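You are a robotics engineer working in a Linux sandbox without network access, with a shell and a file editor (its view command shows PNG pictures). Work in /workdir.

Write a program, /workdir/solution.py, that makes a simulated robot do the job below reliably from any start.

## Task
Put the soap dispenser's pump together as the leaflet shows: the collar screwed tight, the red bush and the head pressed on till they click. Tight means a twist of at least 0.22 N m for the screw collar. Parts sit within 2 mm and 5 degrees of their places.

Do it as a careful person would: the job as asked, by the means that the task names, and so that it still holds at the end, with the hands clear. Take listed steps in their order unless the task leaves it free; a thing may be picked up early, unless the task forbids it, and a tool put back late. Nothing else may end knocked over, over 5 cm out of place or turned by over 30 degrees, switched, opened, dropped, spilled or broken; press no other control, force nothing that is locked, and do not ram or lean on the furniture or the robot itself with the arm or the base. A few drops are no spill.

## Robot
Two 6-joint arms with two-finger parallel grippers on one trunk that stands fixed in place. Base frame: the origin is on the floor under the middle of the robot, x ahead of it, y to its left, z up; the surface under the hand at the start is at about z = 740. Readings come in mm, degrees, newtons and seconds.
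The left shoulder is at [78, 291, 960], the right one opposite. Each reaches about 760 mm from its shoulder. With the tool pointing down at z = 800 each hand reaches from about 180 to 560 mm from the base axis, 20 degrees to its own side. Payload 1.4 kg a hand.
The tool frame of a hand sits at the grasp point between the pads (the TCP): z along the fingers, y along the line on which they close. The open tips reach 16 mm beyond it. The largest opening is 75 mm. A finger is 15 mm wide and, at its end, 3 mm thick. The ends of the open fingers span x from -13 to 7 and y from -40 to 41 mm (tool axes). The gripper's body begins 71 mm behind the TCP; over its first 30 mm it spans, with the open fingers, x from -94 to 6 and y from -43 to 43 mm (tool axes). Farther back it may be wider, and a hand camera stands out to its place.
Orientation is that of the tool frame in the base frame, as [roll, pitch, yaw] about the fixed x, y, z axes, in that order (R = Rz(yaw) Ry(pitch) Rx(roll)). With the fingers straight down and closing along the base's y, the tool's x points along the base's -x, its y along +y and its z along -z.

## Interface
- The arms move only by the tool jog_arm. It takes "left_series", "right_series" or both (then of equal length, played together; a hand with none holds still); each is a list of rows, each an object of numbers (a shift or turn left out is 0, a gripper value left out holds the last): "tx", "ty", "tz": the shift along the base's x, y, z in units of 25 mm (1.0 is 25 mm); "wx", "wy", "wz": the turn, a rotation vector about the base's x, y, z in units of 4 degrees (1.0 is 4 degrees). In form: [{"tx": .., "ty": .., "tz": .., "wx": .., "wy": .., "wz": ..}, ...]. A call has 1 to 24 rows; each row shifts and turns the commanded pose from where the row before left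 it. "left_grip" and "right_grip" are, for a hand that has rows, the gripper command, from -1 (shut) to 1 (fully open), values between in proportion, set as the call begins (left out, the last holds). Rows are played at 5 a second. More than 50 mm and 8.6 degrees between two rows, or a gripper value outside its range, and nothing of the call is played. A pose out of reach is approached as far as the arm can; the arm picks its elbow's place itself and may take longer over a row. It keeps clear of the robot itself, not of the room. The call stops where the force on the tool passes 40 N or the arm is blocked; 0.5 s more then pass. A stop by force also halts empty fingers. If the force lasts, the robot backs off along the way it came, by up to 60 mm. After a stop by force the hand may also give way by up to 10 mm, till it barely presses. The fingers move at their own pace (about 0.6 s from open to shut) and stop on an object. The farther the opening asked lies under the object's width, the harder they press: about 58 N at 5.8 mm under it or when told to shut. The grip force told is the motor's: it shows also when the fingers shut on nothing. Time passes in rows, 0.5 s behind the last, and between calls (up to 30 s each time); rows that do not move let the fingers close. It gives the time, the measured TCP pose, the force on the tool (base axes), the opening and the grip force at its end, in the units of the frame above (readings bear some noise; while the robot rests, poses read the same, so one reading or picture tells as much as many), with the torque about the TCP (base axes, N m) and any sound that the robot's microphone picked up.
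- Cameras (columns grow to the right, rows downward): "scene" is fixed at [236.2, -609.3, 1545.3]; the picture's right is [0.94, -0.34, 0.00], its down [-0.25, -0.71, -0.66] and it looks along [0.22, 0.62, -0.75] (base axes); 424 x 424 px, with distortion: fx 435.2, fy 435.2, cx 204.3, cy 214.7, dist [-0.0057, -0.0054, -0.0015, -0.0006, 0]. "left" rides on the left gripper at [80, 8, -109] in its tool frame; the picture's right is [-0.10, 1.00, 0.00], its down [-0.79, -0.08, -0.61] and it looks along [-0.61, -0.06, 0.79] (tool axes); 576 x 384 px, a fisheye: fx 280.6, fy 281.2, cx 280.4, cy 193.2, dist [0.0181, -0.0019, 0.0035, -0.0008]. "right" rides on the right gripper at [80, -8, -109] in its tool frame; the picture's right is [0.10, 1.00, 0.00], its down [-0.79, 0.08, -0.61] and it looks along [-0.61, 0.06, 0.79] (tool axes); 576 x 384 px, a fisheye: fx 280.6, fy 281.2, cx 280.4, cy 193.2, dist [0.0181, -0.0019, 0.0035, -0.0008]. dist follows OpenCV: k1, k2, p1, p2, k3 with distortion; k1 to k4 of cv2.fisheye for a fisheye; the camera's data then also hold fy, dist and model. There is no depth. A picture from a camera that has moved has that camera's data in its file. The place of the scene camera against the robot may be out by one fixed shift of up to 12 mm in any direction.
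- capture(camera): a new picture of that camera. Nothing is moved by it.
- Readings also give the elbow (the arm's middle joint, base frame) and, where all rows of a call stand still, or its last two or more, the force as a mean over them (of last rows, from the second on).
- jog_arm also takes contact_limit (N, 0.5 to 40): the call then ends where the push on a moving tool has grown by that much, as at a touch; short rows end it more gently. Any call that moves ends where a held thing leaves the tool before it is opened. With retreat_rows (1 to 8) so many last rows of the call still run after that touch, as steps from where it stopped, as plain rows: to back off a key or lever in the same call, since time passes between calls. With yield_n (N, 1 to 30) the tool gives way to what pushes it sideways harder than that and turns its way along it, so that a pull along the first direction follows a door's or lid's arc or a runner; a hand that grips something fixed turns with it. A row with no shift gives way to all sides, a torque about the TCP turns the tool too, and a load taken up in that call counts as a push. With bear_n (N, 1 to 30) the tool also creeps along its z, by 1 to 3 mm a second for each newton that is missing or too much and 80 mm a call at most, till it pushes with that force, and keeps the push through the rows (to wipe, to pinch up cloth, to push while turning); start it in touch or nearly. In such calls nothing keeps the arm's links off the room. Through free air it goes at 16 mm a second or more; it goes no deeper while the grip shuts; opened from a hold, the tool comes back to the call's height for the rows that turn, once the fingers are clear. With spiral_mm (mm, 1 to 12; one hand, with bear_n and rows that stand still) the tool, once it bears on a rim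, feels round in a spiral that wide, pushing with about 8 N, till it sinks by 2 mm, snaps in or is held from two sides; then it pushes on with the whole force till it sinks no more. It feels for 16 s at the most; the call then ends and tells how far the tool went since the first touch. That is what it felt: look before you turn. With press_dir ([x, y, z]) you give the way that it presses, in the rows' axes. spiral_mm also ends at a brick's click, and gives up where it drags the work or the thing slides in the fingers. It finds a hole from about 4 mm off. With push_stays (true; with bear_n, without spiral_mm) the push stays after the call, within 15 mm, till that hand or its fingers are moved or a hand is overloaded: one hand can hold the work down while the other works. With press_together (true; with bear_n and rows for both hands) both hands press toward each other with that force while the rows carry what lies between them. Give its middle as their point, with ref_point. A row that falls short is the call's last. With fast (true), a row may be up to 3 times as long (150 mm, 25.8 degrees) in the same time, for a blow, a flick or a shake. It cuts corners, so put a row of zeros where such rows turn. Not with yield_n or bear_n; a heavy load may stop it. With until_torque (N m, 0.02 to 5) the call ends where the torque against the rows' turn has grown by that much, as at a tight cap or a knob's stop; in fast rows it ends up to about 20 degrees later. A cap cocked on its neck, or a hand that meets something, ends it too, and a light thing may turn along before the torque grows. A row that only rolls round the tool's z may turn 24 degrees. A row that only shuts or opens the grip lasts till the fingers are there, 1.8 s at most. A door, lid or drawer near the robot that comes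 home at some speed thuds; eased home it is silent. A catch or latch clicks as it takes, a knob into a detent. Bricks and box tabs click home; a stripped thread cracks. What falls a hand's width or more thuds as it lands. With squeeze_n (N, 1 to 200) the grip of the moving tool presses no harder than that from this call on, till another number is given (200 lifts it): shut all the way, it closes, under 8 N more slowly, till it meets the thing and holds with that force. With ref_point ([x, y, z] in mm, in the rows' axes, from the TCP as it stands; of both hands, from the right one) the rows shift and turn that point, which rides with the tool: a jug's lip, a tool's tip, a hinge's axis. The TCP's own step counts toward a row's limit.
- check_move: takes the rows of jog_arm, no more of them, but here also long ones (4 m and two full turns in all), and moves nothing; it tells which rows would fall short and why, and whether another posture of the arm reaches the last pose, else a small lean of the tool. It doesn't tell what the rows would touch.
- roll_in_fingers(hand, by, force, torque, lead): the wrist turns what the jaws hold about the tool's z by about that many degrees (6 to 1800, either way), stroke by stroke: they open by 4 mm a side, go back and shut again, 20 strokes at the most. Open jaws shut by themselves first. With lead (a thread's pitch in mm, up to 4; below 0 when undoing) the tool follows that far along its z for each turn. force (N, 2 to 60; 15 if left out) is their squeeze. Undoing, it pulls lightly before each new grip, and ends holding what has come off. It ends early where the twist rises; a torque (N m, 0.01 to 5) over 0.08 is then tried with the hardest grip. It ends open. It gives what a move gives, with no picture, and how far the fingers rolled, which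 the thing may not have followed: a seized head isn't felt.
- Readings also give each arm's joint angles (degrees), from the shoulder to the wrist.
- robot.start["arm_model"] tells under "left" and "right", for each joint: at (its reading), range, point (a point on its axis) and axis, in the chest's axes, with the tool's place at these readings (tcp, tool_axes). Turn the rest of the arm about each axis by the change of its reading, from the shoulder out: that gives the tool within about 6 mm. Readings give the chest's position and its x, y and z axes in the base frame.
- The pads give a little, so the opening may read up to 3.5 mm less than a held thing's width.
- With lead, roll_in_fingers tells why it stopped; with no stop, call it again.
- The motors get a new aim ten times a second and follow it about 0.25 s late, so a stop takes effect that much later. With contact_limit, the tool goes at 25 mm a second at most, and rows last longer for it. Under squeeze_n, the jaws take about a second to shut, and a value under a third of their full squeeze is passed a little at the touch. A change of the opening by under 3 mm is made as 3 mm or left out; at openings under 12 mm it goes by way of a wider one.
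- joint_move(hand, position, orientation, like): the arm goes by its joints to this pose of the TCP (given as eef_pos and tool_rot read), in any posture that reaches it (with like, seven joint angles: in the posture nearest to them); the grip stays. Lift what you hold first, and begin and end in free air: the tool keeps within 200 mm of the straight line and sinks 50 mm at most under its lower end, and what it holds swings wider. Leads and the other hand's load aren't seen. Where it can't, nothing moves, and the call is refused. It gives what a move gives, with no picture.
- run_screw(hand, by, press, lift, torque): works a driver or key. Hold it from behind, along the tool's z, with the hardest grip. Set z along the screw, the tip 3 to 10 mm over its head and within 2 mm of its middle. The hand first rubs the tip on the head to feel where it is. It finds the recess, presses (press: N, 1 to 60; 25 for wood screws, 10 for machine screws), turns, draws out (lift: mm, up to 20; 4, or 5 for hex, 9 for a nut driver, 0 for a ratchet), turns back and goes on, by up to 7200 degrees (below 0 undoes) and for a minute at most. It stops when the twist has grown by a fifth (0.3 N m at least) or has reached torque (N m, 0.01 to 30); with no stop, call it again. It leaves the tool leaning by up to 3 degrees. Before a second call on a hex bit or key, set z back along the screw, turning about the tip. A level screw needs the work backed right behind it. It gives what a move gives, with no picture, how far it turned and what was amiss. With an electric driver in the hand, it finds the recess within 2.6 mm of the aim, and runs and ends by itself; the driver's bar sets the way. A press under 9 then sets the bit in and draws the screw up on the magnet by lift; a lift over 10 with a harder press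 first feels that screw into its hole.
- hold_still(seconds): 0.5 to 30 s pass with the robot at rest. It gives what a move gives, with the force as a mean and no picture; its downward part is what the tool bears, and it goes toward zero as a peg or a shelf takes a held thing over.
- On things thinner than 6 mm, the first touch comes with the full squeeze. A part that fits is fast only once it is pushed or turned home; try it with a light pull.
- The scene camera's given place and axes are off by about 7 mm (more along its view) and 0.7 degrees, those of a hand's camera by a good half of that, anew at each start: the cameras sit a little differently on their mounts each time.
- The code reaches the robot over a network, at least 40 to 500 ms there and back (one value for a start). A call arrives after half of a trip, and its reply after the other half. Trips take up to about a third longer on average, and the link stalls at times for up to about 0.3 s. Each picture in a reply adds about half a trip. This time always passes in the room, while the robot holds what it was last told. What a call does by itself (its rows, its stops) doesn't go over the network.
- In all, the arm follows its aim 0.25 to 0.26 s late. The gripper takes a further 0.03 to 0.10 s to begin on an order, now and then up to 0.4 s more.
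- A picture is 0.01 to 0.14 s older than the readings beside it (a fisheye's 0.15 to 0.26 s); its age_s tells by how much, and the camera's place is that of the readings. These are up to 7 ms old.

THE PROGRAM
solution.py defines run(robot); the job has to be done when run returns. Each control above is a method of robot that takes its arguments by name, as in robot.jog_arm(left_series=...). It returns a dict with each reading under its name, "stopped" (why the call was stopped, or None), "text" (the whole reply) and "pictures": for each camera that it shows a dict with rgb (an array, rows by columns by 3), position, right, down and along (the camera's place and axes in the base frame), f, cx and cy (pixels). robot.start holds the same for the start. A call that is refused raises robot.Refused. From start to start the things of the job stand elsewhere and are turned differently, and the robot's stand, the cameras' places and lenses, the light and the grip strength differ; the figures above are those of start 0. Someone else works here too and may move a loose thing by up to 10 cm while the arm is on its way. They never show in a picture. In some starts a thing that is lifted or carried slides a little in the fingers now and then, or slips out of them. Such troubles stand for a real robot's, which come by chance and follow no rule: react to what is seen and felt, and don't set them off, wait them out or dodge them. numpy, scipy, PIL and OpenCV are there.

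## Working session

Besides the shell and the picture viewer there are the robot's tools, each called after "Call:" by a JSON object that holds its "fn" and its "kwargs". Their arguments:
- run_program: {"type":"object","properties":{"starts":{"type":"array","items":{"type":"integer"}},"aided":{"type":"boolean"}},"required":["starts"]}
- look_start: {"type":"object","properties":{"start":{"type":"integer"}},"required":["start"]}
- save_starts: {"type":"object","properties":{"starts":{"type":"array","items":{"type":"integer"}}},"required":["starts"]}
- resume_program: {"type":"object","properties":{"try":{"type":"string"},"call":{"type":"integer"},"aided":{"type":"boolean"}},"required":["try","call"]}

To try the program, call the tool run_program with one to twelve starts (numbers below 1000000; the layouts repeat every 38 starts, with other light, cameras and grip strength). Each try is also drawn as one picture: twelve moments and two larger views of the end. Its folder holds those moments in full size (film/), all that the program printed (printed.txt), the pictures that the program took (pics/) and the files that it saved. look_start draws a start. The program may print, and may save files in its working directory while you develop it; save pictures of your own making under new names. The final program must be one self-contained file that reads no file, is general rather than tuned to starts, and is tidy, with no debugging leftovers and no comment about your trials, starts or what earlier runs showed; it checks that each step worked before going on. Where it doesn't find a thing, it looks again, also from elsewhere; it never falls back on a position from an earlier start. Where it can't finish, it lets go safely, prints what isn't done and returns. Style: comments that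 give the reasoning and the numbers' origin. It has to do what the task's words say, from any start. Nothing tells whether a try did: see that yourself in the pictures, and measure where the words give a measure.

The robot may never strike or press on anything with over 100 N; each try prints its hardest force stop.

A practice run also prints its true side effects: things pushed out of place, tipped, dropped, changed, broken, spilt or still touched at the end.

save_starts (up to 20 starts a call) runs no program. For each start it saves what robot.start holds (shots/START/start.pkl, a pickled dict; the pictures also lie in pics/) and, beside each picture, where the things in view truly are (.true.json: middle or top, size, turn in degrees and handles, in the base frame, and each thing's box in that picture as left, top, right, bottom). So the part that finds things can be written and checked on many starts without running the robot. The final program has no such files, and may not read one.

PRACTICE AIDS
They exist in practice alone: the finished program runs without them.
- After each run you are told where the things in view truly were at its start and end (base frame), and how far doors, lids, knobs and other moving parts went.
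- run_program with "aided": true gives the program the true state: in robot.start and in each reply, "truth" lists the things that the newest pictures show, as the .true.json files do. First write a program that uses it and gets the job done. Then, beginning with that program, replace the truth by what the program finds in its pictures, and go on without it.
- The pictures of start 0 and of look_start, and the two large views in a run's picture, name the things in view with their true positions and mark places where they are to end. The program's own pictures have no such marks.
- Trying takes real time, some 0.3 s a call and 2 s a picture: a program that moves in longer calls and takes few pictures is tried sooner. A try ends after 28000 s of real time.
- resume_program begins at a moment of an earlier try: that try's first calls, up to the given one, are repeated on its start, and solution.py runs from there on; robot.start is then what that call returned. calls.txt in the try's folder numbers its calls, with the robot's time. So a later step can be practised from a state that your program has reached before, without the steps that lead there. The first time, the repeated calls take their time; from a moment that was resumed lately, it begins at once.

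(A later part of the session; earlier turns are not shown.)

```bash
cd /workdir && cat src/h_eyes.py src/i_find.py
```

```text
# ======================================================================================
# Looking: pictures go into the belief.
# ======================================================================================

def sight_blockers(arm, camera, skip=()):
    """Everything that may stand in the way of a camera at this pose, in its frame."""
    belief, back = arm.belief, inverse(camera)
    things = [(SHAPES[name], belief.at(name)) for name in SHAPES if belief.chain(name)[-1] and name not in skip]
    return [(solids, back @ T) for solids, T in things + [(gripper(arm.other.opening), arm.other.tool)]] + [
        (gripper(arm.opening), inverse(belief.values[arm.side + ' mount']))]


def landmarks(belief, but=None):
    return [name for name in ('long', 'short', 'bottle') if belief.frames.get(name) == 'room' and name != but]


def learn_mount(arm, view):
    """The fingers' outline tells how the camera sits on the hand.  Only their ends are alike."""
    belief = arm.belief
    seen = belief.fixed(np.eye(4)).seen_from(belief.own(arm.side + ' mount'))
    fit = Fit(view, gripper(arm.opening), seen.T, belief.doubt(seen),
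              trusted=lambda rows: (rows[:, 2] > -44) & on_rim(rows) & (np.abs(rows[:, 2] + 12.9) > 0.01))
    if fit.share > 0.6:
        belief.learn(seen, fit.info, fit.pull)
    return fit


def fit_thing(arm, view, name, noise=0.0):
    belief = arm.belief
    camera = belief.camera(arm.side)
    seen = belief.where(name).seen_from(camera)
    blockers = sight_blockers(arm, camera.T, [name])
    return seen, Fit(view, SHAPES[name], seen.T, belief.doubt(seen) + noise, blockers)


def shift_noise(belief, name):
    """How far a thing may have shifted unnoticed: in the fingers, on the bottle or over the table."""
    frame, middle = belief.frames[name], pose(SHAPES[name][0].middle)
    if frame != 'room':
        return adjoint(middle) @ (spread(4, 4, 4, 9, 9, 9) if frame in SIDES else spread(1, 1, 3, 3, 3, 9)) @ adjoint(middle).T
    A = adjoint(middle @ pose(R=belief.at(name)[:3, :3].T))
    return A @ spread(6, 6, 0.2, 0.3, 0.3, 5) @ A.T


def look(arm, names, view=None, steady=()):
    """Takes a picture and learns from each of the named things that is found about where the belief
    has it.  Returns name: True (found), False (in sight, but not there) or None (out of sight)."""
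    view, found, belief = view or arm.photo(), {}, arm.belief
    for name in names:
        seen, fit = fit_thing(arm, view, name)
        if name not in steady and fit.count >= 15 and (fit.share < 0.75 or fit.surprise > 4):
            noise = shift_noise(belief, name)
            _, wider = fit_thing(arm, view, name, noise)
            if wider.share > max(0.65, fit.share + (0.08 if fit.surprise < 4 else -0.05)):
                belief.loosen(name, noise)
                fit = wider
        found[name] = None if fit.count < 15 else bool(fit.share > 0.6 and fit.surprise < 4)
        if found[name]:
            belief.learn(seen, fit.info, fit.pull)
    return found


def table_grey(picture):
    """The table's colour in this camera: the commonest near-grey where the table should be."""
    view = View(picture, (100, 100, 100))
    camera = pose(picture['position'], np.c_[picture['right'], picture['down'], picture['along']])
    spots = np.array([(x, y, TABLE) for x in range(220, 640, 8) for y in range(-450, 450, 8)])
    pixels = view.pixel(carry(inverse(camera), spots))
    # The gripper fills the lower middle of the picture.
    pixels = pixels[view.shows(pixels) & (pixels[:, 1] < 150 + 0.4 * np.abs(pixels[:, 0] - 280))]
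    colours = sample(view.rgb, pixels[None])[0] + 1
    grey = np.median(colours, 0)
    for _ in range(3):
        ratio = np.log(colours / grey)
        grey = np.median(colours[(np.ptp(ratio, axis=1) < 0.12) & (np.abs(ratio.mean(1)) < 0.4)], 0)
    return grey


def vantage(arm, points, headings, best_heading, distances, dips, bodies=(), avoid=None):
    """A posture from which the arm's camera sees all the points past its own fingers and past the
    bodies.  `headings` and `dips` are directions of sight to choose from; `avoid` holds postures
    of the other arm to keep clear of."""
    middle, mount = np.mean(points, 0), arm.belief.values[arm.side + ' mount']
    options = np.array([(h, dip, d, aside, pitch) for h in headings for dip in dips for d in distances
                        for aside in (-40, -25, 0, 25, 40) for pitch in range(45 - dip, 90 - dip, 10)], float)
    turns = {key: hand_turn(*key) for key in {(h + aside, pitch) for h, _, _, aside, pitch in options}}
    tools = np.tile(np.eye(4), (len(options), 1, 1))
    tools[:, :3, :3] = [turns[h + aside, pitch] for h, _, _, aside, pitch in options]
    h, dip = np.radians(options[:, :2].T)
    sight = np.c_[np.cos(h) * np.cos(dip), np.sin(h) * np.cos(dip), -np.sin(dip)]
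    tools[:, :3, 3] = middle - options[:, 2:3] * sight - tools[:, :3, :3] @ mount[:3, 3]
    q = arm.motors_for(tools)
    cost = (options[:, 2] / 10 + np.abs(options[:, 0] - best_heading) / 5 + np.abs(options[:, 1] - np.median(dips)) / 5
            + np.abs(options[:, 3]) / 25 + np.abs(q[:, 4]) / 40)
    hand = [(gripper(OPEN), np.eye(4))]
    for k in np.argsort(cost)[:np.isfinite(cost).sum()]:
        local = carry(inverse(tools[k]), points)
        seen = unit(carry(inverse(mount), local))
        # The picture spans 39 degrees up and down and 57 to the sides.
        if (np.abs(seen[:, :2]) > (0.75, 0.56)).any() or hidden(local, mount[:3, 3], hand).any():
            continue
        if hidden(points, carry(tools[k], mount[:3, 3]), bodies).any():
            continue
        if clearance(arm, q[k:k + 1], OPEN, mind_other=False)[0] < 16:
            continue
        if avoid is None or apart(*placed_balls(arm, q[k:k + 1], OPEN, False), arm.other, avoid)[0] > 22:
            return q[k]
    return None


# ======================================================================================
# Finding things.  Pictures from several places are laid over each other as a map seen from
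# above: what really is at the map's height adds up, and the leaflet's drawings, the arms'
# shadows and the background do not.
# ======================================================================================

CELL = 3.0
MAP = np.stack(np.meshgrid(np.arange(170, 800, CELL), np.arange(-660, 660, CELL), indexing='ij'), -1)
BOARDS = ('long', 'short')
# Where the left hand takes its pictures of the table (x, y, z, heading, pitch); the right mirrors it.
SURVEY = [(300, 300, 1040, 0, 12), (250, 390, 1000, 30, 0), (400, 430, 1000, -50, 20),
          (410, 280, 1030, 0, 15), (420, 130, 1020, -25, 15), (300, 120, 1020, -15, 3)]
HOLDERS = {'tube': (128, 0, 0), 'piston': (64, 0, 0)}


def camera_of(view):
    arm = view.arm
    return arm.frames(view.q)[6] @ arm.belief.values[arm.side + ' mount']


def bodies_in(view, skip):
    """The hands and the known things, as (solids, pose) in the camera's frame."""
    belief, back = view.arm.belief, inverse(camera_of(view))
    own, other = view.hands
    return [(own, inverse(belief.values[view.arm.side + ' mount']))] + [
        (solids, back @ T) for solids, T in [other, *standing(belief, skip)]]


def uncovered(view, bodies):
    """A mask of the pixels that show none of the bodies.  Of a board's top only the rim counts."""
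    mask = np.ones(view.light.shape, np.uint8)
    for solids, T in bodies:
        for solid in solids:
            points = carry(T, solid.edges[0][::3])
            points = points[unit(points)[:, 2] > 0.2]
            pixels = view.pixel(points).astype(np.int32)
            if solid.colour == 'wood' and isinstance(solid, Block):
                mask[tuple(pixels[view.shows(pixels)].T[::-1])] = 0
            elif len(points):
                cv2.fillConvexPoly(mask, cv2.convexHull(pixels), 0)
    return cv2.erode(mask, disc(7))


def ground(belief, spots, skip=()):
    """The height of the table, or of a board, at each (x, y)."""
    points = np.insert(spots, 2, TABLE + 6, -1)
    on = [SHAPES[name][0].distance(carry(inverse(belief.at(name)), points)) < 0
          for name in BOARDS if name in belief.values and name not in skip]
    return TABLE + 12 * np.any(on, 0) + 0 * points[..., 2]


def chart(views, colour, height, skip=()):
    """How much each cell of the map, at a height above the ground, looks like a colour."""
    cells = np.dstack([MAP, ground(views[0].arm.belief, MAP) + height])
    total, weights = 0, 1e-6
    for view in views:
        points = carry(inverse(camera_of(view)), cells)
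        pixels = view.pixel(points)
        free = view.shows(pixels) * sample(uncovered(view, bodies_in(view, skip)), pixels)
        if colour == 'steel':
            like = sample(view.wires().likeness(colour), pixels)
        else:
            like = sample(view.likeness(colour), pixels)
        if colour in ('white', 'grey'):
            # These differ from the table only by being lighter or darker than what is round them.
            light = sample(np.log(view.soft.mean(2) + 10), pixels) * (1 if colour == 'white' else -1)
            like = like * ramp(cv2.morphologyEx(light, cv2.MORPH_TOPHAT, disc(13)), 0.03, 0.25)
        weight = free * (400 / norm(points)) ** 2
        total, weights = total + weight * like, weights + weight
    return (total / (weights + 0.3)).astype(np.float32)


def find_slab(picture, length, width):
    """The pose on the table in which a rectangle stands out best from a map, and its contrast."""
    coarse = cv2.blur(picture, (2, 2))[::2, ::2]
    offsets = np.stack(np.meshgrid(*[np.arange(-41, 42) * 2 * CELL] * 2, indexing='ij'), -1)
    best = (-np.inf,)
    for yaw in range(0, 180, 3):
        R = turn(yaw * EZ)
        beyond = (np.abs(offsets @ R[:2, :2]) - (length / 2, width / 2)).max(-1)
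        inside, border = beyond < 0, (beyond >= 0) & (beyond < 24)
        score = cv2.filter2D(coarse, -1, inside / inside.sum() - border / border.sum(), borderType=cv2.BORDER_REPLICATE)
        if score.max() > best[0]:
            best = score.max(), pose(np.r_[MAP[::2, ::2].reshape(-1, 2)[score.argmax()], TABLE], R)
    return best[::-1]


def rough_fit(view, name):
    """A fit of a board with a long reach: each point of its outline is drawn to the best step from
    wood to no wood within 30 pixels.  Teaches the belief, and returns (points that were
    already within 5 pixels, points in sight)."""
    belief = view.arm.belief
    belief.move(view.arm.side, view.q)
    seen, bodies = belief.where(name).seen_from(belief.camera(view.arm.side)), bodies_in(view, BOARDS)
    outline = Outline(view, SHAPES[name][:1], seen.T, bodies, 4.0, on_rim)
    if outline.count < 20:
        return 0, 0
    pixels, normals, J = outline.project(seen.T)
    t = np.arange(-36, 37)
    line = pixels[:, None] + normals[:, None] * t[:, None]
    wood = outline.likeness(line)
    bare = (1 - wood) * view.shows(line) * sample(uncovered(view, bodies), line)
    step = (cv2.blur(wood, (7, 1))[:, 3:-9] * cv2.blur(bare, (7, 1))[:, 9:-3]) * (1 - np.abs(t[6:-6]) / 100)
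    misses, found = t[6:-6][step.argmax(1)], step.max(1) > 0.35
    slack = spread(5, 5, 5, 1.5, 1.5, 1.5)
    prior, left = np.linalg.inv(belief.doubt(seen) + slack), 0 * misses
    for scale in (16, 8, 4, 4):
        weighed = J.T * found / (1 + (left / scale) ** 2) ** 2 / 6 ** 2
        left = misses - J @ np.linalg.solve(weighed @ J + prior, weighed @ misses)
    belief.learn(seen, *discounted(weighed @ J, weighed @ misses, slack))
    return np.sum(found & (np.abs(misses) < 5)), outline.count


def find_boards(arms, views):
    """Finds the two boards, and learns the arms' errors from how the pictures show them."""
    belief, now = arms[0].belief, [arm.q for arm in arms]
    wood, slabs = chart(views, 'wood', 12), []
    for _ in BOARDS:
        T, contrast = find_slab(wood, 290, 88)
        if contrast < 0.2:
            raise Trouble('the drying boards are not to be found')
        wood *= SHAPES['long'][0].distance(carry(inverse(T), np.insert(MAP, 2, TABLE + 6, -1))) > 15
        slabs.append(T)

    # Which board is which shows in its length.  The first fits start far off, so each round
    # hands on its poses, but not its trust in them.
    blank, trials = copy.deepcopy((belief.values, belief.cov)), []
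    for order in (slabs, slabs[::-1]):
        belief.values = copy.deepcopy(blank[0])
        for _ in range(4):
            belief.cov = blank[1].copy()
            for name, T in zip(BOARDS, order):
                belief.put(name, belief.values.get(name, T), spread(25, 25, 0.1, 0.1, 0.1, 3))
            share = np.divide(*np.sum([rough_fit(view, name) for view in views for name in BOARDS], 0))
        log('rough', share)
        trials.append((share, belief.values, belief.cov))
    _, belief.values, belief.cov = max(trials, key=lambda trial: trial[0])

    def support(name, T):
        belief.put(name, T, 0)
        share = refine(nearest(views, T.T[:3, 3], 5), name, T.T, spread(2, 2, 2, 0.5, 0.5, 0.5))[1]
        log('support', name, share)
        return share

    def calibrate(mm):
        slack = spread(*[mm] * 3, *[mm / 4] * 3)
        for view in views:
            belief.move(view.arm.side, view.q)
            for name in BOARDS:
                seen, fit = fit_thing(view.arm, view, name, slack)
                if fit.count > 60 and fit.share > 0.7 and fit.surprise < 4:
                    belief.learn(seen, *discounted(fit.info, fit.pull, slack))

    # Which way round each lies shows in its pegs.
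    for name in BOARDS:
        half = pose(R=turn(180 * EZ))
        if support(name, belief.own(name)) > support(name, belief.own(name) @ half):
            belief.put(name, belief.own(name) @ half, 0)
    calibrate(2)
    calibrate(0.5)
    for arm, q in zip(arms, now):
        belief.move(arm.side, q)


def nearest(views, point, count):
    """The views that show a point from the least distance."""
    rated = []
    for view in views:
        local = carry(inverse(camera_of(view)), [point])
        if view.shows(view.pixel(local), 15)[0] and not hidden(local, np.zeros(3), bodies_in(view, SHAPES))[0]:
            rated.append((norm(local[0]), view))
    return [view for _, view in sorted(rated, key=lambda pair: pair[0])[:count]]


def lowest(name, T):
    """The lowest point of a thing, in its own frame."""
    points = np.vstack([solid.edges[0] for solid in SHAPES[name]])
    return points[np.argmin(points @ T[2, :3])]


def floors_near(belief, name, spot):
    """The heights that a thing near a spot may rest on: it may overhang a board's edge."""
    return np.unique(ground(belief, spot + square([-12, 0, 12]), [name]))


def resting(belief, name, T):
    """As a measurement (information, pull): a thing's lowest point is on the table or a board."""
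    point = lowest(name, T)
    *spot, height = carry(T, point)
    H = np.r_[T[2, :3], np.radians(np.cross(point, T[2, :3]))] / 0.5
    return np.outer(H, H), H * min(floors_near(belief, name, spot) - height, key=abs) / 0.5


def refine(views, name, T, doubt):
    """Fits a resting thing's pose to several views together.  Each camera's place counts as known
    to a millimetre or so.  Returns the pose, the share of its outline that is found, and how
    closely the outline lies on edges of its colour."""
    slack, prior, guess = spread(1, 1, 1, 0.3, 0.3, 0.3), np.linalg.inv(doubt), T
    scenes = [(view, inverse(camera_of(view)), bodies_in(view, [name])) for view in views]
    for stage in range(4):
        fits = [Fit(view, SHAPES[name], back @ T, doubt + slack, bodies) for view, back, bodies in scenes]
        terms = [discounted(fit.info, fit.pull, slack) for fit in fits if fit.share > 0.45]
        if not terms:
            return T, 0, 0
        info, pull = map(sum, zip(*terms, *[resting(views[0].arm.belief, name, T)] * (stage > 0)))
        doubt = np.linalg.inv(info + prior)
        T = nudge(T, doubt @ (pull - prior @ gap(guess, T)))
    count = sum(fit.count for fit in fits) + 10
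    return T, *np.sum([(fit.share * fit.count, fit.closeness() * fit.count) for fit in fits if fit.count], 0) / count


def find_leaflet(views):
    """Its print is full of thin lines, like the spring.  The map shows them behind its lower edge."""
    T, contrast = find_slab(chart(views, 'steel', 0), 420, 60)
    T = T @ pose(R=turn((90 if T[0, 1] > 0 else -90) * EZ)) @ pose(-30 * EX)
    T, share, _ = refine(nearest(views, T[:3, 3], 6), 'leaflet', T, spread(5, 25, 0.1, 0.1, 0.1, 2))
    log('leaflet', contrast, share)
    return T


def attitudes(name):
    """The ways in which a part may lie, as one list of rotations for each tilt.  They are some 30
    degrees apart; long parts cannot lean, but need finer steps round the vertical."""
    if name in ('ring', 'bush', 'collar', 'head'):
        leans = [(tilt, max(1, round(12 * np.sin(np.radians(tilt))))) for tilt in range(0, 181, 30)]
    else:
        leans = [(0, 1)] + [(87, 24)] * (name != 'ball') + [(180, 1)] * (name == 'barrel')
    return [[turn(360 * k / count * EZ) @ turn(tilt * EY) @ turn(spin * EZ) for k in range(count)
             for spin in range(0, 360, 360 if name != 'head' else 24 if count > 1 else 12)] for tilt, count in leans]


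def middle_of(name):
    return (max(solid.high for solid in SHAPES[name] if isinstance(solid, Round)) / 2) * EZ


def spots_of(views, name, skip):
    """Where the map shows a part's colour, at the height of its middle as it stands or lies; and
    where it was before, or else its holder on the long board."""
    belief, solid, peaks = views[0].arm.belief, SHAPES[name][name == 'bottle'], []
    for height in (solid.middle[2], solid.radius)[:1 + (solid.middle[2] > 15)]:
        picture = cv2.GaussianBlur(chart(views, solid.colour, height, skip), (0, 0), 0.7 * solid.radius / CELL)
        tops = picture == cv2.dilate(picture, disc(11))
        peaks += zip(picture[tops], MAP[tops])
    spots = ([carry(belief.at(name), middle_of(name))[:2]] if name in belief.values else
             [carry(belief.at('long'), HOLDERS[name])[:2]] if name in HOLDERS else [])
    for strength, spot in sorted(peaks, key=lambda peak: -peak[0])[:4]:
        if strength > 0.5 * max(peak[0] for peak in peaks) and all(norm(spot - other) > 12 for other in spots):
            spots.append(spot)
    return spots


def likeliest(views, name, turns, spot):
    """Of the rotations, resting on the table or a board near a spot, the pose whose outline fits
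    the views best.  Each view in turn weeds out two thirds."""
    solids, middle, floors = SHAPES[name], middle_of(name), floors_near(views[0].arm.belief, name, spot)
    reach = 8 + middle[2] / 3
    shifts = np.array([(x, y, z) for x, y in square(np.linspace(-reach, reach, 13)) for z in floors - floors[-1]])
    poses = [pose(np.r_[spot, 0] - R @ middle, R) for R in turns]
    rated = [[shifted(T, (floors[-1] - carry(T, lowest(name, T))[2]) * EZ), 0 * shifts[:, 0], 10] for T in poses]
    for view in views:
        back, bodies = inverse(camera_of(view)), bodies_in(view, [name])
        for entry in rated:
            T, centre = back @ entry[0], carry(entry[0], middle)
            outline = Outline(view.wires() if name == 'spring' else view, solids, T, bodies, 4.0, on_rim)
            if outline.count > 3:
                moves = view.pixel(carry(back, centre + shifts)) - view.pixel(carry(back, centre))
                entry[1] += outline.count * outline.match(*outline.project(T)[:2], moves, 2.0)
                entry[2] += outline.count
        rated = sorted(rated, key=lambda entry: -entry[1].max() / entry[2])[:max(4, len(rated) // 3)]
    T, score, count = rated[0]
    return score.max() / count, shifted(T, shifts[score.argmax()])


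def recognise(views, name):
    """The pose in which a part fits the views best, and the share of its outline found there."""
    belief, middle, colour = views[0].arm.belief, adjoint(pose(middle_of(name))), SHAPES[name][0].colour
    # The map masks other things only where they could be taken for this one.
    skip = [other for other in SEATS if colour in HUES and SHAPES[other][0].colour != colour]
    rated, found = [], [(np.eye(4), 0, 0)]
    for spot in spots_of(views, name, [name, *skip, *BOARDS * (name != 'spring')]):
        near = nearest(views, np.r_[spot, TABLE + 25], 3)
        if near:
            rated += [(*likeliest(near, name, turns, spot), near) for turns in attitudes(name)]
    for score, T, near in rated:
        if score > 0.7 * max(entry[0] for entry in rated):
            lean = 1 if abs(T[2, 2]) > 0.99 else 12
            found.append(refine(near, name, T, middle @ spread(2.5, 2.5, 2.5, lean, lean, 12) @ middle.T))
            log('      try', name, T[:3, 3], '%.2f' % score, angle(T[:3, 2], EZ).round(), '->', angle(found[-1][0][:3, 2], EZ).round(), '%.2f' % found[-1][1], '%.2f' % found[-1][2])
    return max(found, key=lambda entry: entry[1] + 2 * entry[2])[:2]


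def lay(belief, name, T):
    """Takes in that a part rests at about this pose.  What stands nearly upright stands quite so,
    but for the tube, which hangs by its cup, and the piston: these have play in their holders."""
    flat, middle = abs(T[2, 2]) > np.cos(np.radians(6)), adjoint(pose(middle_of(name)))
    belief.put(name, T, middle @ spread(2, 2, 2, *[2 if flat else 5] * 2, 4) @ middle.T)
    if flat and name not in HOLDERS:
        level(belief, name)
    if not (flat and name == 'tube'):
        belief.learn(belief.where(name), *resting(belief, name, belief.at(name)))


def level(belief, name):
    known = belief.where(name)
    R = known.T[:3, :3]
    H = np.c_[np.zeros((2, 3)), R[:2]] / 0.1
    belief.learn(known, H.T @ H, H.T @ turn_vector(swing(R[:, 2], np.sign(R[2, 2]) * EZ))[:2] / 0.1)


def survey(arms, aside=0):
    """Pictures of the whole table, from places that are above anything on it.  `aside` turns them all."""
    views = []
    for arm, mirror in zip(arms, (1, -1)):
        travel(arm.other, HOME[arm.other.side])
        for x, y, z, heading, pitch in SURVEY:
            T = pose(np.subtract((x, mirror * y, z), SHOULDERS[arm.side]), hand_turn(mirror * (heading + aside), pitch))
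            travel(arm, joints_for(T), opening=None if arm.load else OPEN)
            views.append(arm.photo())
            if not arm.load:
                learn_mount(arm, views[-1])
            look(arm, landmarks(arm.belief), views[-1])
    return views


def search(views):
    """Looks for all parts that are missing.  The spring comes last, as any edge resembles it."""
    belief = views[0].arm.belief
    for name in ('bottle', 'barrel', 'collar', 'head', 'ring', 'bush', 'ball', 'tube', 'piston', 'spring'):
        if name not in belief.values:
            T, share = recognise(views, name)
            log('   search', name, '%.2f' % share, T[:3, 3], angle(T[:3, 2], EZ).round())
            if share > 0.6:
                lay(belief, name, T)


def close_looks(arms, name, aside):
    """Two near pictures of a thing, from about `aside` degrees to the left and right."""
    belief, views = arms[0].belief, []
    middle = carry(belief.at(name), middle_of(name))
    reach = SHAPES[name][0].radius * 0.7
    points = middle + [(0, 0, 0), *np.c_[square([-reach, reach]), [0] * 4], (0, 0, SHAPES[name][0].extent / 2)]
    if name in HOLDERS and belief.at(name)[2, 2] > 0.9:
        points = points + 32 * EZ * (points[:, 2:] == middle[2])
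    distances = np.array((140, 170, 200, 240)) + (80 if name == 'bottle' else 0)
    for arm in sorted(arms, key=lambda arm: norm(middle - SHOULDERS[arm.side])):
        own = bearing(arm, middle)
        for way in (1, -1) * (not arm.load):
            q = vantage(arm, points, own + way * np.arange(10, 111, 20), own + way * aside, distances,
                        (30, 40, 50, 65), bodies=standing(belief, [name]))
            if q is not None and len(views) < 2:
                make_way(arm, q[None])
                travel(arm, q, opening=OPEN)
                views.append(arm.photo())
                look(arm, landmarks(belief, name), views[-1])
    return views


def locate(arms, name):
    """Makes sure where a thing is on the table, and how it lies."""
    belief = arms[0].belief
    for aside, good in ((35, 0.76), (60, 0.72), (20, 0.68), (45, 0.64), (75, 0.6)):
        if name not in belief.values:
            search(survey(arms, (aside - 35) / 3))
        if name in belief.values:
            before, views = carry(belief.at(name), middle_of(name)), close_looks(arms, name, aside)
            T, share = recognise(views, name) if views else (None, 0)
            log('   locate', name, len(views), '%.2f' % share)
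            if share < 0.55:
                belief.forget(name)
                continue
            lay(belief, name, T)
            if share > good and norm(carry(T, middle_of(name)) - before) < 25:
                look(views[-1].arm, [name], views[-1])
                return
    raise Trouble('the %s is not to be found' % name)
```

```bash
cd /workdir && cat src/a_geometry.py src/c_parts.py src/e_belief.py; cat build.py dev_run.py; cat tmp/s2.py; cat lg.sh
```

```text
import collections
import copy

import cv2
import numpy as np
from scipy.sparse.csgraph import dijkstra
from scipy.spatial import ConvexHull
from scipy.spatial.distance import cdist
from scipy.spatial.transform import Rotation

# ======================================================================================
# Geometry.  Millimetres and degrees throughout; a pose is a 4 x 4 matrix.
# ======================================================================================

EX, EY, EZ = np.eye(3)


def norm(v):
    return np.sqrt(np.einsum('...i,...i', v, v))


def unit(v):
    return v / (norm(v)[..., None] + 1e-12)


def turn(vector):
    """Rotation matrix of a rotation vector."""
    return cv2.Rodrigues(np.radians(np.asarray(vector, float)))[0]


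def turn_vector(R):
    """Rotation vector of a rotation matrix (OpenCV's own rounds small turns to zero)."""
    sine = np.array([R[2, 1] - R[1, 2], R[0, 2] - R[2, 0], R[1, 0] - R[0, 1]]) / 2
    cosine = (np.trace(R) - 1) / 2
    if cosine < -0.9:
        return np.degrees(cv2.Rodrigues(np.ascontiguousarray(R))[0].ravel())
    return unit(sine) * np.degrees(np.arctan2(norm(sine), cosine))


def angle(a, b):
    return np.degrees(np.arctan2(norm(np.cross(a, b)), np.sum(a * b, -1)))


def swing(a, b):
    """The least rotation that takes direction a to direction b."""
    axis = np.cross(a, b)
    if norm(axis) < 1e-9:
        axis = np.cross(a, EX if abs(a[0]) < 0.9 else EY)
    return turn(unit(axis) * angle(a, b))


def pose(place=(0, 0, 0), R=np.eye(3)):
    T = np.eye(4)
    T[:3, :3], T[:3, 3] = R, place
    return T


def inverse(T):
    return pose(-T[:3, :3].T @ T[:3, 3], T[:3, :3].T)


def carry(T, points):
    return np.asarray(points, float) @ T[:3, :3].T + T[:3, 3]


def nudge(T, step):
    """T after a small step (shift, rotation vector) in its own axes."""
    return T @ pose(step[:3], turn(step[3:]))


def gap(A, B):
    """The step that nudges A to B."""
    D = inverse(A) @ B
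    return np.r_[D[:3, 3], turn_vector(D[:3, :3])]


def shifted(T, shift):
    return pose(shift) @ T


def slopes(function, size, h=1e-3):
    """Jacobian at zero of a function of `size` numbers."""
    at_zero = function(np.zeros(size))
    return np.array([function(h * e) - at_zero for e in np.eye(size)]).T / h


# ======================================================================================
# The things of the job.
# ======================================================================================
DIM = dict(
    ring=dict(R=16.4, H=9.9, zf=5.9, rs=12.9, c=0.8, zc=2., ri=11.3),
    barrel=dict(R=16, H=80.2, r=10.8, ri=8.75, z1=68.7, z2=71.8, c=2.1, zc=4.),
    tube=dict(R=8.1, H=70, z=60, r=3, ri=6.5),
    ball=dict(R=6),
    spring=dict(R=8.0, H=36),
    piston=dict(R=8.25, H=66.8, z=12.1, r=4.7, c=.3, ct=1.0),
    bush=dict(R=10.6, H=15, z=5.8, rs=8.2, ri=5.1, c=.9, zc=2., rb=6.3, zi=9.),
    collar=dict(R=20.6, H=22.5, ri=11.7, t=2.1),
    head=dict(R=15.9, H=24.5, z=15.3, zc=11.7, r=8, L=41.2, w0=6.6, w1=3.55, a0=17.8, a1=17.4, b0=22.8, b1=22.6),
    bottle=dict(R=30, H=142, z1=105.7, z2=124.2, r=16.5, ri=13.25, l1=34.2, l2=89.2, c=2.),
    long=dict(L=160, W=44.2, rs=7, rp=11.8, hp=20, rr=16.3, hr=19.6, rg=5.3, hg=25.6),
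    short=dict(L=128, W=44.2, rb=13.7, ra=5, ha=18, rg=4.4, hg=31.4, rh=11.3, hh=20),
)
def make(name, **over):
    p = type('P', (), {**DIM[name], **over})
    if name == 'ring':
        return [Round('orange', [(p.ri, 0), (p.rs - p.c, 0), (p.rs, p.zc), (p.rs, p.zf), (p.R, p.zf), (p.R, p.H), (p.ri, p.H)])]
    if name == 'barrel':
        return [Round('white', [(4, 0), (p.r - p.c, 0), (p.r, p.zc), (p.r, p.z1), (p.R, p.z1), (p.R, p.z2), (p.r, p.z2), (p.r, p.H), (p.ri, p.H), (p.ri, 6), (4, 2)])]
    if name == 'tube':
        return [Round('yellow', [(0, 0), (p.r, 0), (p.r, p.z), (p.R, p.z), (p.R, p.H), (p.ri, p.H), (2, p.H - 6), (0, p.H - 6)])]
    if name == 'ball':
        return [Round('blue', [(p.R * np.sin(a), p.R * (1 - np.cos(a))) for a in np.linspace(0, np.pi, 19)])]
    if name == 'spring':
        return [Round('steel', [(0, 0), (p.R, 0), (p.R, p.H), (0, p.H)])]
    if name == 'piston':
        return [Round('grey', [(0, 0), (p.R - p.c, 0), (p.R, p.c), (p.R, p.z - p.c), (p.R - p.c, p.z), (p.r, p.z), (p.r, p.H - p.ct), (p.r - p.ct, p.H), (0, p.H)])]
    if name == 'bush':
        return [Round('crimson', [(p.rb, 0), (p.rs - p.c, 0), (p.rs, p.zc), (p.rs, p.z), (p.R, p.z), (p.R, p.H), (p.ri, p.H), (p.ri, p.zi)])]
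    if name == 'collar':
        return [Round('teal', [(17.5, 0), (p.R, 0), (p.R, p.H), (p.ri, p.H), (p.ri, p.H - p.t), (17.5, p.H - p.t)])]
    if name == 'head':
        return [Round('teal', [(5, 0), (p.r, 0), (p.r, p.zc), (p.R, p.z), (p.R, p.H), (0, p.H), (0, 12), (5, 12)]),
                Block('teal', [(y, s * w, z) for s in (1, -1) for w, y, z in ((p.w0, 13, p.a0), (p.w0, 13, p.b0), (p.w1, p.L, p.a1), (p.w1, p.L, p.b1))])]
    if name == 'bottle':
        return [Round('green', [(0, 0), (p.R - p.c, 0), (p.R, p.c), (p.R, p.l1), (0, p.l1)]),
                Round('teal', [(0, p.l1), (p.R + .1, p.l1), (p.R + .1, p.l2), (0, p.l2)]),
                Round('green', [(0, p.l2), (p.R, p.l2), (p.R, p.z1), (p.r, p.z2), (p.r, p.H), (p.ri, p.H), (p.ri, 100), (0, 100)])]
    if name == 'long':
        return [box('wood', (-p.L, p.L), (-p.W, p.W), (0, 12), 2), cup('wood', p.rs, 4, 12, 74, (128, 0, 0)), cup('wood', p.rp, p.rp - 2.5, 12, p.hp, (64, 0, 0)),
                cup('wood', p.rr, p.rr - 2.5, 12, p.hr), cup('wood', p.rg, 0, 12, p.hg, (-64, 0, 0))]
    if name == 'short':
        return [box('wood', (-p.L, p.L), (-p.W, p.W), (0, 12), 2), cup('wood', p.rb, p.rb - 2.5, 12, 62, (-96, 0, 0)), cup('wood', p.ra, p.ra - 2, 12, p.ha, (-32, 0, 0)),
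                cup('wood', p.rg, 0, 12, p.hg, (32, 0, 0)), cup('wood', p.rh, p.rh - 2.5, 12, p.hh, (96, 0, 0))]
SHAPES = {name: make(name) for name in DIM}
SHAPES['leaflet'] = [Block('white', [(x, y, z) for y in (-210, 210) for x, z in ((0, 0), (193, 0), (133, 265))], 4)]


def gripper(opening):
    """The fingers (a tip and a root each) and, last, the body behind them, in the tool's frame.
    A section gives z, the edge towards the camera and the far edge (x), inner and outer face (y)."""
    sections = [(15.1, 6.9, -5.9, -0.1, 2.6), (-12.9, 7.9, -29.6, 0.7, 6.8), (-58, 9.5, -67.8, 2.1, 23.7)]
    rings = [[(near, inner, z), (near, outer, z), (far, inner, z), (far, inner + 2, z)]
             for z, near, far, inner, outer in sections]
    fingers = [Block('black', (np.array(a + b) + [0, opening / 2, 0]) * [1, side, 1])
               for a, b in zip(rings, rings[1:]) for side in (1, -1)]
    reach = max(45, opening / 2 + 26)
    return fingers + [box('black', (-94, 11), (-reach, reach), (-130, -53), 20)]


# ======================================================================================
# The arms' build, and the belief about where everything truly is.
# ======================================================================================

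TABLE = 740.0
SIDES = ('left', 'right')
SHOULDERS = {'left': (60, 300, 960), 'right': (60, -300, 960)}
# From robot.start['arm_model']: for each joint the offset that leads to it, its axis and its
# built-in bend.  The joints are base, shoulder, elbow, wrist pitch, wrist yaw and roll.
LINKS = [((0, 0, 0), 2, 0), ((20, 0, 0), 1, 0), ((0, 0, 264), 1, -13.76),
         ((0, 0, 252.24), 1, 13.76), ((0, 0, 74), 0, 0), ((0, 0, 0), 2, 0)]
TOOL = pose((44, 0, 166.3))
# The joints' ranges, less a few degrees; the elbow is also kept off its straight position.
RANGES = np.array([(-140, 140), (-80, 110), (42, 168), (-84, 84), (-84, 84), (-113, 113)])
MOUNTS = {'left': pose((80, 8, -109), turn((-28.50, -31.35, 91.73))),
          'right': pose((80, -8, -109), turn((-30.61, -27.72, 81.03)))}
# Half the slack between each motor and its link, measured with the hand cameras.
SLACK = np.array([0.11, 0.025, 0.0, 0.03, 0.085, 0.03])


def links(q):
    """The frames behind the six joints and the tool's frame, from the arm's base.  q may be a stack."""
    T, frames = np.eye(4), []
    for j, (offset, axis, bend) in enumerate(LINKS):
        a, u, v = np.radians(q[..., j] + bend), (axis + 1) % 3, (axis + 2) % 3
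        step = np.zeros(q.shape[:-1] + (4, 4)) + pose(offset)
        step[..., u, u] = step[..., v, v] = np.cos(a)
        step[..., v, u], step[..., u, v] = np.sin(a), -np.sin(a)
        T = T @ step
        frames.append(T)
    return np.stack(frames + [T @ TOOL], -3)


def joints_for(T):
    """The joint angles for tool poses given from the arm's base; NaN where out of reach."""
    R = T[..., :3, :3]
    x, y, z = np.moveaxis(T[..., :3, 3] - R @ TOOL[:3, 3], -1, 0)
    base = np.arctan2(y, x)
    c, s = np.cos(base)[..., None], np.sin(base)[..., None]
    ahead, aside = c * R[..., 0, :] + s * R[..., 1, :], c * R[..., 1, :] - s * R[..., 0, :]
    dip = np.arctan2(ahead[..., 2], R[..., 2, 2]) % (2 * np.pi)
    upper, fore, wrist = (LINKS[j][0][2] for j in (2, 3, 4))
    r, z = np.hypot(x, y) - LINKS[1][0][0] - wrist * np.sin(dip), z - wrist * np.cos(dip)
    cosine = (r * r + z * z - upper ** 2 - fore ** 2) / (2 * upper * fore)
    elbow = np.arccos(np.where(np.abs(cosine) < 1, cosine, np.nan))
    shoulder = np.arctan2(r, z) - np.arctan2(fore * np.sin(elbow), upper + fore * np.cos(elbow))
    q = [base, shoulder, elbow, dip - shoulder - elbow, -np.arcsin(np.clip(aside[..., 2], -1, 1)),
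         np.arctan2(aside[..., 0], aside[..., 1])]
    return np.degrees(np.stack(q, -1)) - [bend for _, _, bend in LINKS]


def adjoint(T):
    """Turns a nudge of the frame T into the same motion as a nudge of the frame T is given in."""
    A = np.kron(np.eye(2), T[:3, :3])
    A[:3, 3:] = np.radians(np.cross(T[:3, 3], T[:3, :3].T).T)
    return A


def joint_levers(q):
    """The nudge of the tool for one degree of each joint."""
    frames = links(q)
    back = inverse(frames[6])
    return np.array([adjoint(back @ frames[j])[:, 3 + LINKS[j][1]] for j in range(6)]).T


def error_terms(q):
    """How an arm's 16 joint errors add to its motors' angles: six fixed offsets, the droop of the
    four loaded joints (as the sine of their link's lean), and six that wander as the arm moves."""
    lean = np.radians(np.cumsum(q[..., 1:4], -1))
    A = np.zeros(q.shape + (16,)) + np.c_[np.eye(6), np.zeros((6, 4)), np.eye(6)]
    A[..., [1, 2, 3], [6, 7, 8]] = np.sin(lean)
    A[..., 4, 9] = -np.sin(np.radians(q[..., 4])) * np.cos(lean[..., 2])
    return A


def spread(*deviations):
    return np.diag(np.square(np.array(deviations, float)))


class Known:
    """A pose T, and by J how it is nudged by an error in each number of the belief."""

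    def __init__(self, T, J):
        self.T, self.J = T, J

    def __matmul__(self, other):
        if isinstance(other, Known):
            return Known(self.T @ other.T, adjoint(inverse(other.T)) @ self.J + other.J)
        return Known(self.T @ other, adjoint(inverse(other)) @ self.J)

    def seen_from(self, other):
        return Known(inverse(other.T), -adjoint(other.T) @ other.J) @ self


class Belief:
    """One Kalman filter over the arms' errors, the cameras' mounts and the things' poses.

    The readings are several millimetres and degrees off, and the parts fit within one; so every
    picture is used to learn the arms along with the things.  A thing's pose is kept in the frame
    that it moves with: the room's, a hand's or another thing's."""

    WANDER = np.array([0.07, 0.05, 0.05, 0.08, 0.08, 0.08])     # what the model leaves unexplained

    def __init__(self, things):
        names = [side + what for side in SIDES for what in (' base', ' mount', ' joints')] + list(things)
        ends = np.cumsum([16 if name.endswith('joints') else 6 for name in names])
        self.slots = {name: slice(a, b) for name, a, b in zip(names, np.r_[0, ends], ends)}
        self.cov = np.zeros((ends[-1], ends[-1]))
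        self.values, self.frames = {}, {}
        self.motors, self.slack = {}, {side: np.zeros(6) for side in SIDES}
        # The deviations are those of the arms and mounts from one setting-up to the next.
        for side in SIDES:
            self.put(side + ' base', pose(SHOULDERS[side]), spread(8, 5, 4, 0.4, 0.9, 0.4))
            self.put(side + ' mount', MOUNTS[side], spread(2.5, 2.5, 5, 0.35, 0.35, 0.35))
            slot = self.slots[side + ' joints']
            self.values[side + ' joints'] = np.r_[np.zeros(6), 0.2, 0.1, 0.3, 0.3, np.zeros(6)]
            self.cov[slot, slot] = spread(0.8, 0.8, 0.8, 2.5, 2.5, 2.5, 0.4, 0.4, 0.4, 0.4, *self.WANDER)

    def fixed(self, T):
        return Known(T, np.zeros((6, len(self.cov))))

    def own(self, name):
        return Known(self.values[name], np.eye(len(self.cov))[self.slots[name]])

    def put(self, name, known, noise, frame='room'):
        """Sets a pose (plain or Known) within a frame, with added noise in its own axes."""
        known, slot = known if isinstance(known, Known) else self.fixed(known), self.slots[name]
        across = known.J @ self.cov
        within = across @ known.J.T + noise
        self.cov[slot], self.cov[:, slot] = across, across.T
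        self.cov[slot, slot] = within
        self.values[name], self.frames[name] = known.T, frame

    def attach(self, name, frame, noise):
        self.put(name, self.where(name).seen_from(self.where(frame)), noise, frame)

    def loosen(self, name, noise):
        self.cov[self.slots[name], self.slots[name]] += noise

    def forget(self, name):
        self.values.pop(name, None)
        self.frames.pop(name, None)

    def chain(self, name):
        """A thing's name, then those of the frames that it moves with; the last is None if it is lost."""
        return [name] if name in (*SIDES, 'room', None) else [name, *self.chain(self.frames.get(name))]

    def true_joints(self, side, q):
        return q + error_terms(q) @ self.values[side + ' joints']

    def where(self, name):
        """The Known pose in the room of a thing, or of a hand's tool."""
        if name == 'room':
            return self.fixed(np.eye(4))
        if name not in SIDES:
            return self.where(self.frames[name]) @ self.own(name)
        q = self.true_joints(name, self.motors[name]) + self.slack[name]
        arm = self.fixed(links(q)[6])
        arm.J[:, self.slots[name + ' joints']] = joint_levers(q) @ error_terms(self.motors[name])
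        return self.own(name + ' base') @ arm

    def at(self, name):
        """The same as a plain pose."""
        if name == 'room':
            return np.eye(4)
        if name not in SIDES:
            return self.at(self.frames[name]) @ self.values[name]
        return self.values[name + ' base'] @ links(self.true_joints(name, self.motors[name]) + self.slack[name])[6]

    def camera(self, side):
        return self.where(side) @ self.own(side + ' mount')

    def doubt(self, known):
        return known.J @ self.cov @ known.J.T

    def learn(self, known, info, pull):
        """Takes in a measured nudge of a Known pose, as its information and information * nudge."""
        gain = self.cov @ known.J.T @ np.linalg.inv(np.eye(6) + info @ self.doubt(known))
        step = gain @ pull
        self.cov = self.cov - gain @ info @ known.J @ self.cov
        self.cov = (self.cov + self.cov.T) / 2
        for name, value in self.values.items():
            mine = step[self.slots[name]]
            self.values[name] = nudge(value, mine) if value.ndim == 2 else value + mine

    def move(self, side, q):
        """Takes in the motors' new angles.  The links trail them by the slack."""
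        change = q - self.motors.get(side, q)
        slack = np.clip(self.slack[side] - change, -SLACK, SLACK)
        self.shake(side, 1 - np.exp(-norm(change) / 25), 0.3 * np.abs(slack - self.slack[side]))
        self.motors[side], self.slack[side] = q, slack

    def shake(self, side, share, extra=0.0):
        """Forgets a share of the arm's wandering errors."""
        end = self.slots[side + ' joints'].stop
        slot, kept = slice(end - 6, end), 1 - share
        self.values[side + ' joints'][-6:] *= kept
        self.cov[slot] *= kept
        self.cov[:, slot] *= kept
        self.cov[slot, slot] += np.diag((1 - kept ** 2) * self.WANDER ** 2 + extra ** 2)
import sys,glob,base64,zlib,pickle
s=''.join(open(f).read() for f in sorted(glob.glob('/workdir/src/*.py')))+('\nCK=[]\n' if sys.argv[1:] else '')
for f in sys.argv[1:]:
    if f.endswith('.pkl'):
        raw=open(f,'rb').read(); s+='\nCK.append(%r)\n'%base64.b64encode(zlib.compress(raw)); print(f,'resume at call',pickle.loads(raw)['calls'])
    else: s+=open(f).read()
open('/workdir/solution.py','w').write(s); compile(s,'solution.py','exec'); print(len(s.split('\n')),'lines')

import traceback, base64, zlib
def checkpoint(arms,tag):
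    b=arms[0].belief
    pickle.dump(dict(b=b.__dict__,tag=tag,calls=SPY[0].calls,pics=SPY[0].pics,truth=SPY[0].truth,
        arms=[{k:v for k,v in a.__dict__.items() if k not in('robot','belief','other','reply')} for a in arms]),open('ck_%s.pkl'%tag,'wb'))
    log('CHECKPOINT',tag,'call',SPY[0].calls,'real %.0f cpu %.0f'%(time.time()-SPY[0].t0,time.process_time()))
def restore(arms):
    robot=SPY[0]; b=arms[0].belief
    d=min([pickle.loads(zlib.decompress(base64.b64decode(c))) for c in CK],key=lambda d:sum(np.abs(d['b']['motors'][s]-b.motors[s]).sum() for s in SIDES))
    robot.calls,robot.pics=d['calls'],d['pics']; robot.truth={**d['truth'],**robot.truth}; b.__dict__.update(d['b'])
    for a,s in zip(arms,d['arms']): a.__dict__.update(s)
    WAIT[0]=d['tag']
WAIT=[None]; STOP=[None]
_get_bearings,_persist,_run,_locate,_seated=get_bearings,persist,run,locate,seated
def get_bearings(arms):
    if CK: restore(arms)
    else: _get_bearings(arms); compare(arms[0].belief,list(SHAPES))
def persist(arms,what,step,*details):
    tag=what.split()[-1] if step is not screw else 'screw'
    if WAIT[0] not in (None,tag): return
    WAIT[0]=None; checkpoint(arms,tag)
    if tag==STOP[0]: raise SystemError('stop at '+tag)
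    _persist(arms,what,step,*details)
def locate(arms,name):
    _locate(arms,name); compare(arms[0].belief,[name])
def seated(arm,name):
    r=_seated(arm,name); log('SEATED',name,r); compare(arm.belief,[name,'bottle']); return r
def run(robot):
    SPY[0]=Spy(robot)
    try: _run(SPY[0])
    except Exception: log(traceback.format_exc()); print('FAILED',traceback.format_exc()[-160:])
    log('time',time.time()-SPY[0].t0,'calls',SPY[0].calls,'cpu',time.process_time())
"kinematic dry run of the insertions at the station"
exec(open('/workdir/tmp/cache.py').read())
from tools_truth import truth
Arm.photo=lambda s:None
def look(arm,names,*a,**k): return {n:True for n in names}
_route=route; NR=[0]
def route(*a):
    r=_route(*a); NR[0]+=r is None; return r
def peer(arms,name):
    belief=arms[0].belief; mouth, top = on_axis(belief, 'barrel', MOUTH), on_axis(belief, 'barrel', 95)
    for arm in arms:
        own = bearing(arm, mouth); q = vantage(arm, np.array([mouth, top]), own + np.arange(-60, 61, 20), own, (150, 180), (90,))
        if q is not None: make_way(arm, q[None]); travel(arm, q, opening=OPEN); return True
    raise Trouble('no peer')
_fingers=Arm.fingers
for s in [int(a) for a in sys.argv[1:]]:
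    robot,b,arms=fake_world(s); t0=time.time(); print(s,end=' '); NR[0]=0
    for t in truth(s).values():
        n=tname(t)
        if n not in b.values and n in SHAPES: b.put(n,pose([*t['centre'][:2],740]),spread(1,1,1,1,1,1))
    log=lambda *a:0
    spot=choose_station(arms); print(spot,end=' ')
    if spot is not None: b.put('bottle',pose([*spot,740]),0)
    for n in [n for n in SEATS if n in b.values]:
        try:
            v=close_looks(arms,n,35); robot.stop=HOLDS[n][1]; arm=pick(arms,n); insert(arm); release(arm,'bottle',np.zeros((6,6)),60 if n in('bush','collar') else 30)
            stand_on_axis(b,n,SEATS[n][2],.5)
            if n in('tube','ball','spring'): peer([arm,arm.other],n)
            print('%s%d'%(arm.side[0],len(v)),end=' ')
        except Trouble as e:
            print(n,'<%s>'%e,end=' '); recover(arms); b.put(n,pose(SEATS[n][2]*EZ),0,'bottle')
            for a in arms: a.load=None
    print('noroute',NR[0],'calls',robot.calls,'%.0fs'%(time.time()-t0),flush=True)
#!/bin/bash
# lg.sh run start frompattern
sed -n "/$3/,\$p" /workdir/runs/$1*_start$2/log.txt | grep -v "share 0.00\|fit long\|fit short" | sed 's/\[ */[/; s/  */ /g' | awk '/look #/{printf "\n%s%s", $2, substr($3,1,1); next} /^ fit/{printf " %s %s %s s%s;", $2,$3,$5,$7; next} {printf "\n%s", $0}' | grep -v "^ *File\|^ *[~^]" | cut -c1-${4:-200}; echo
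```

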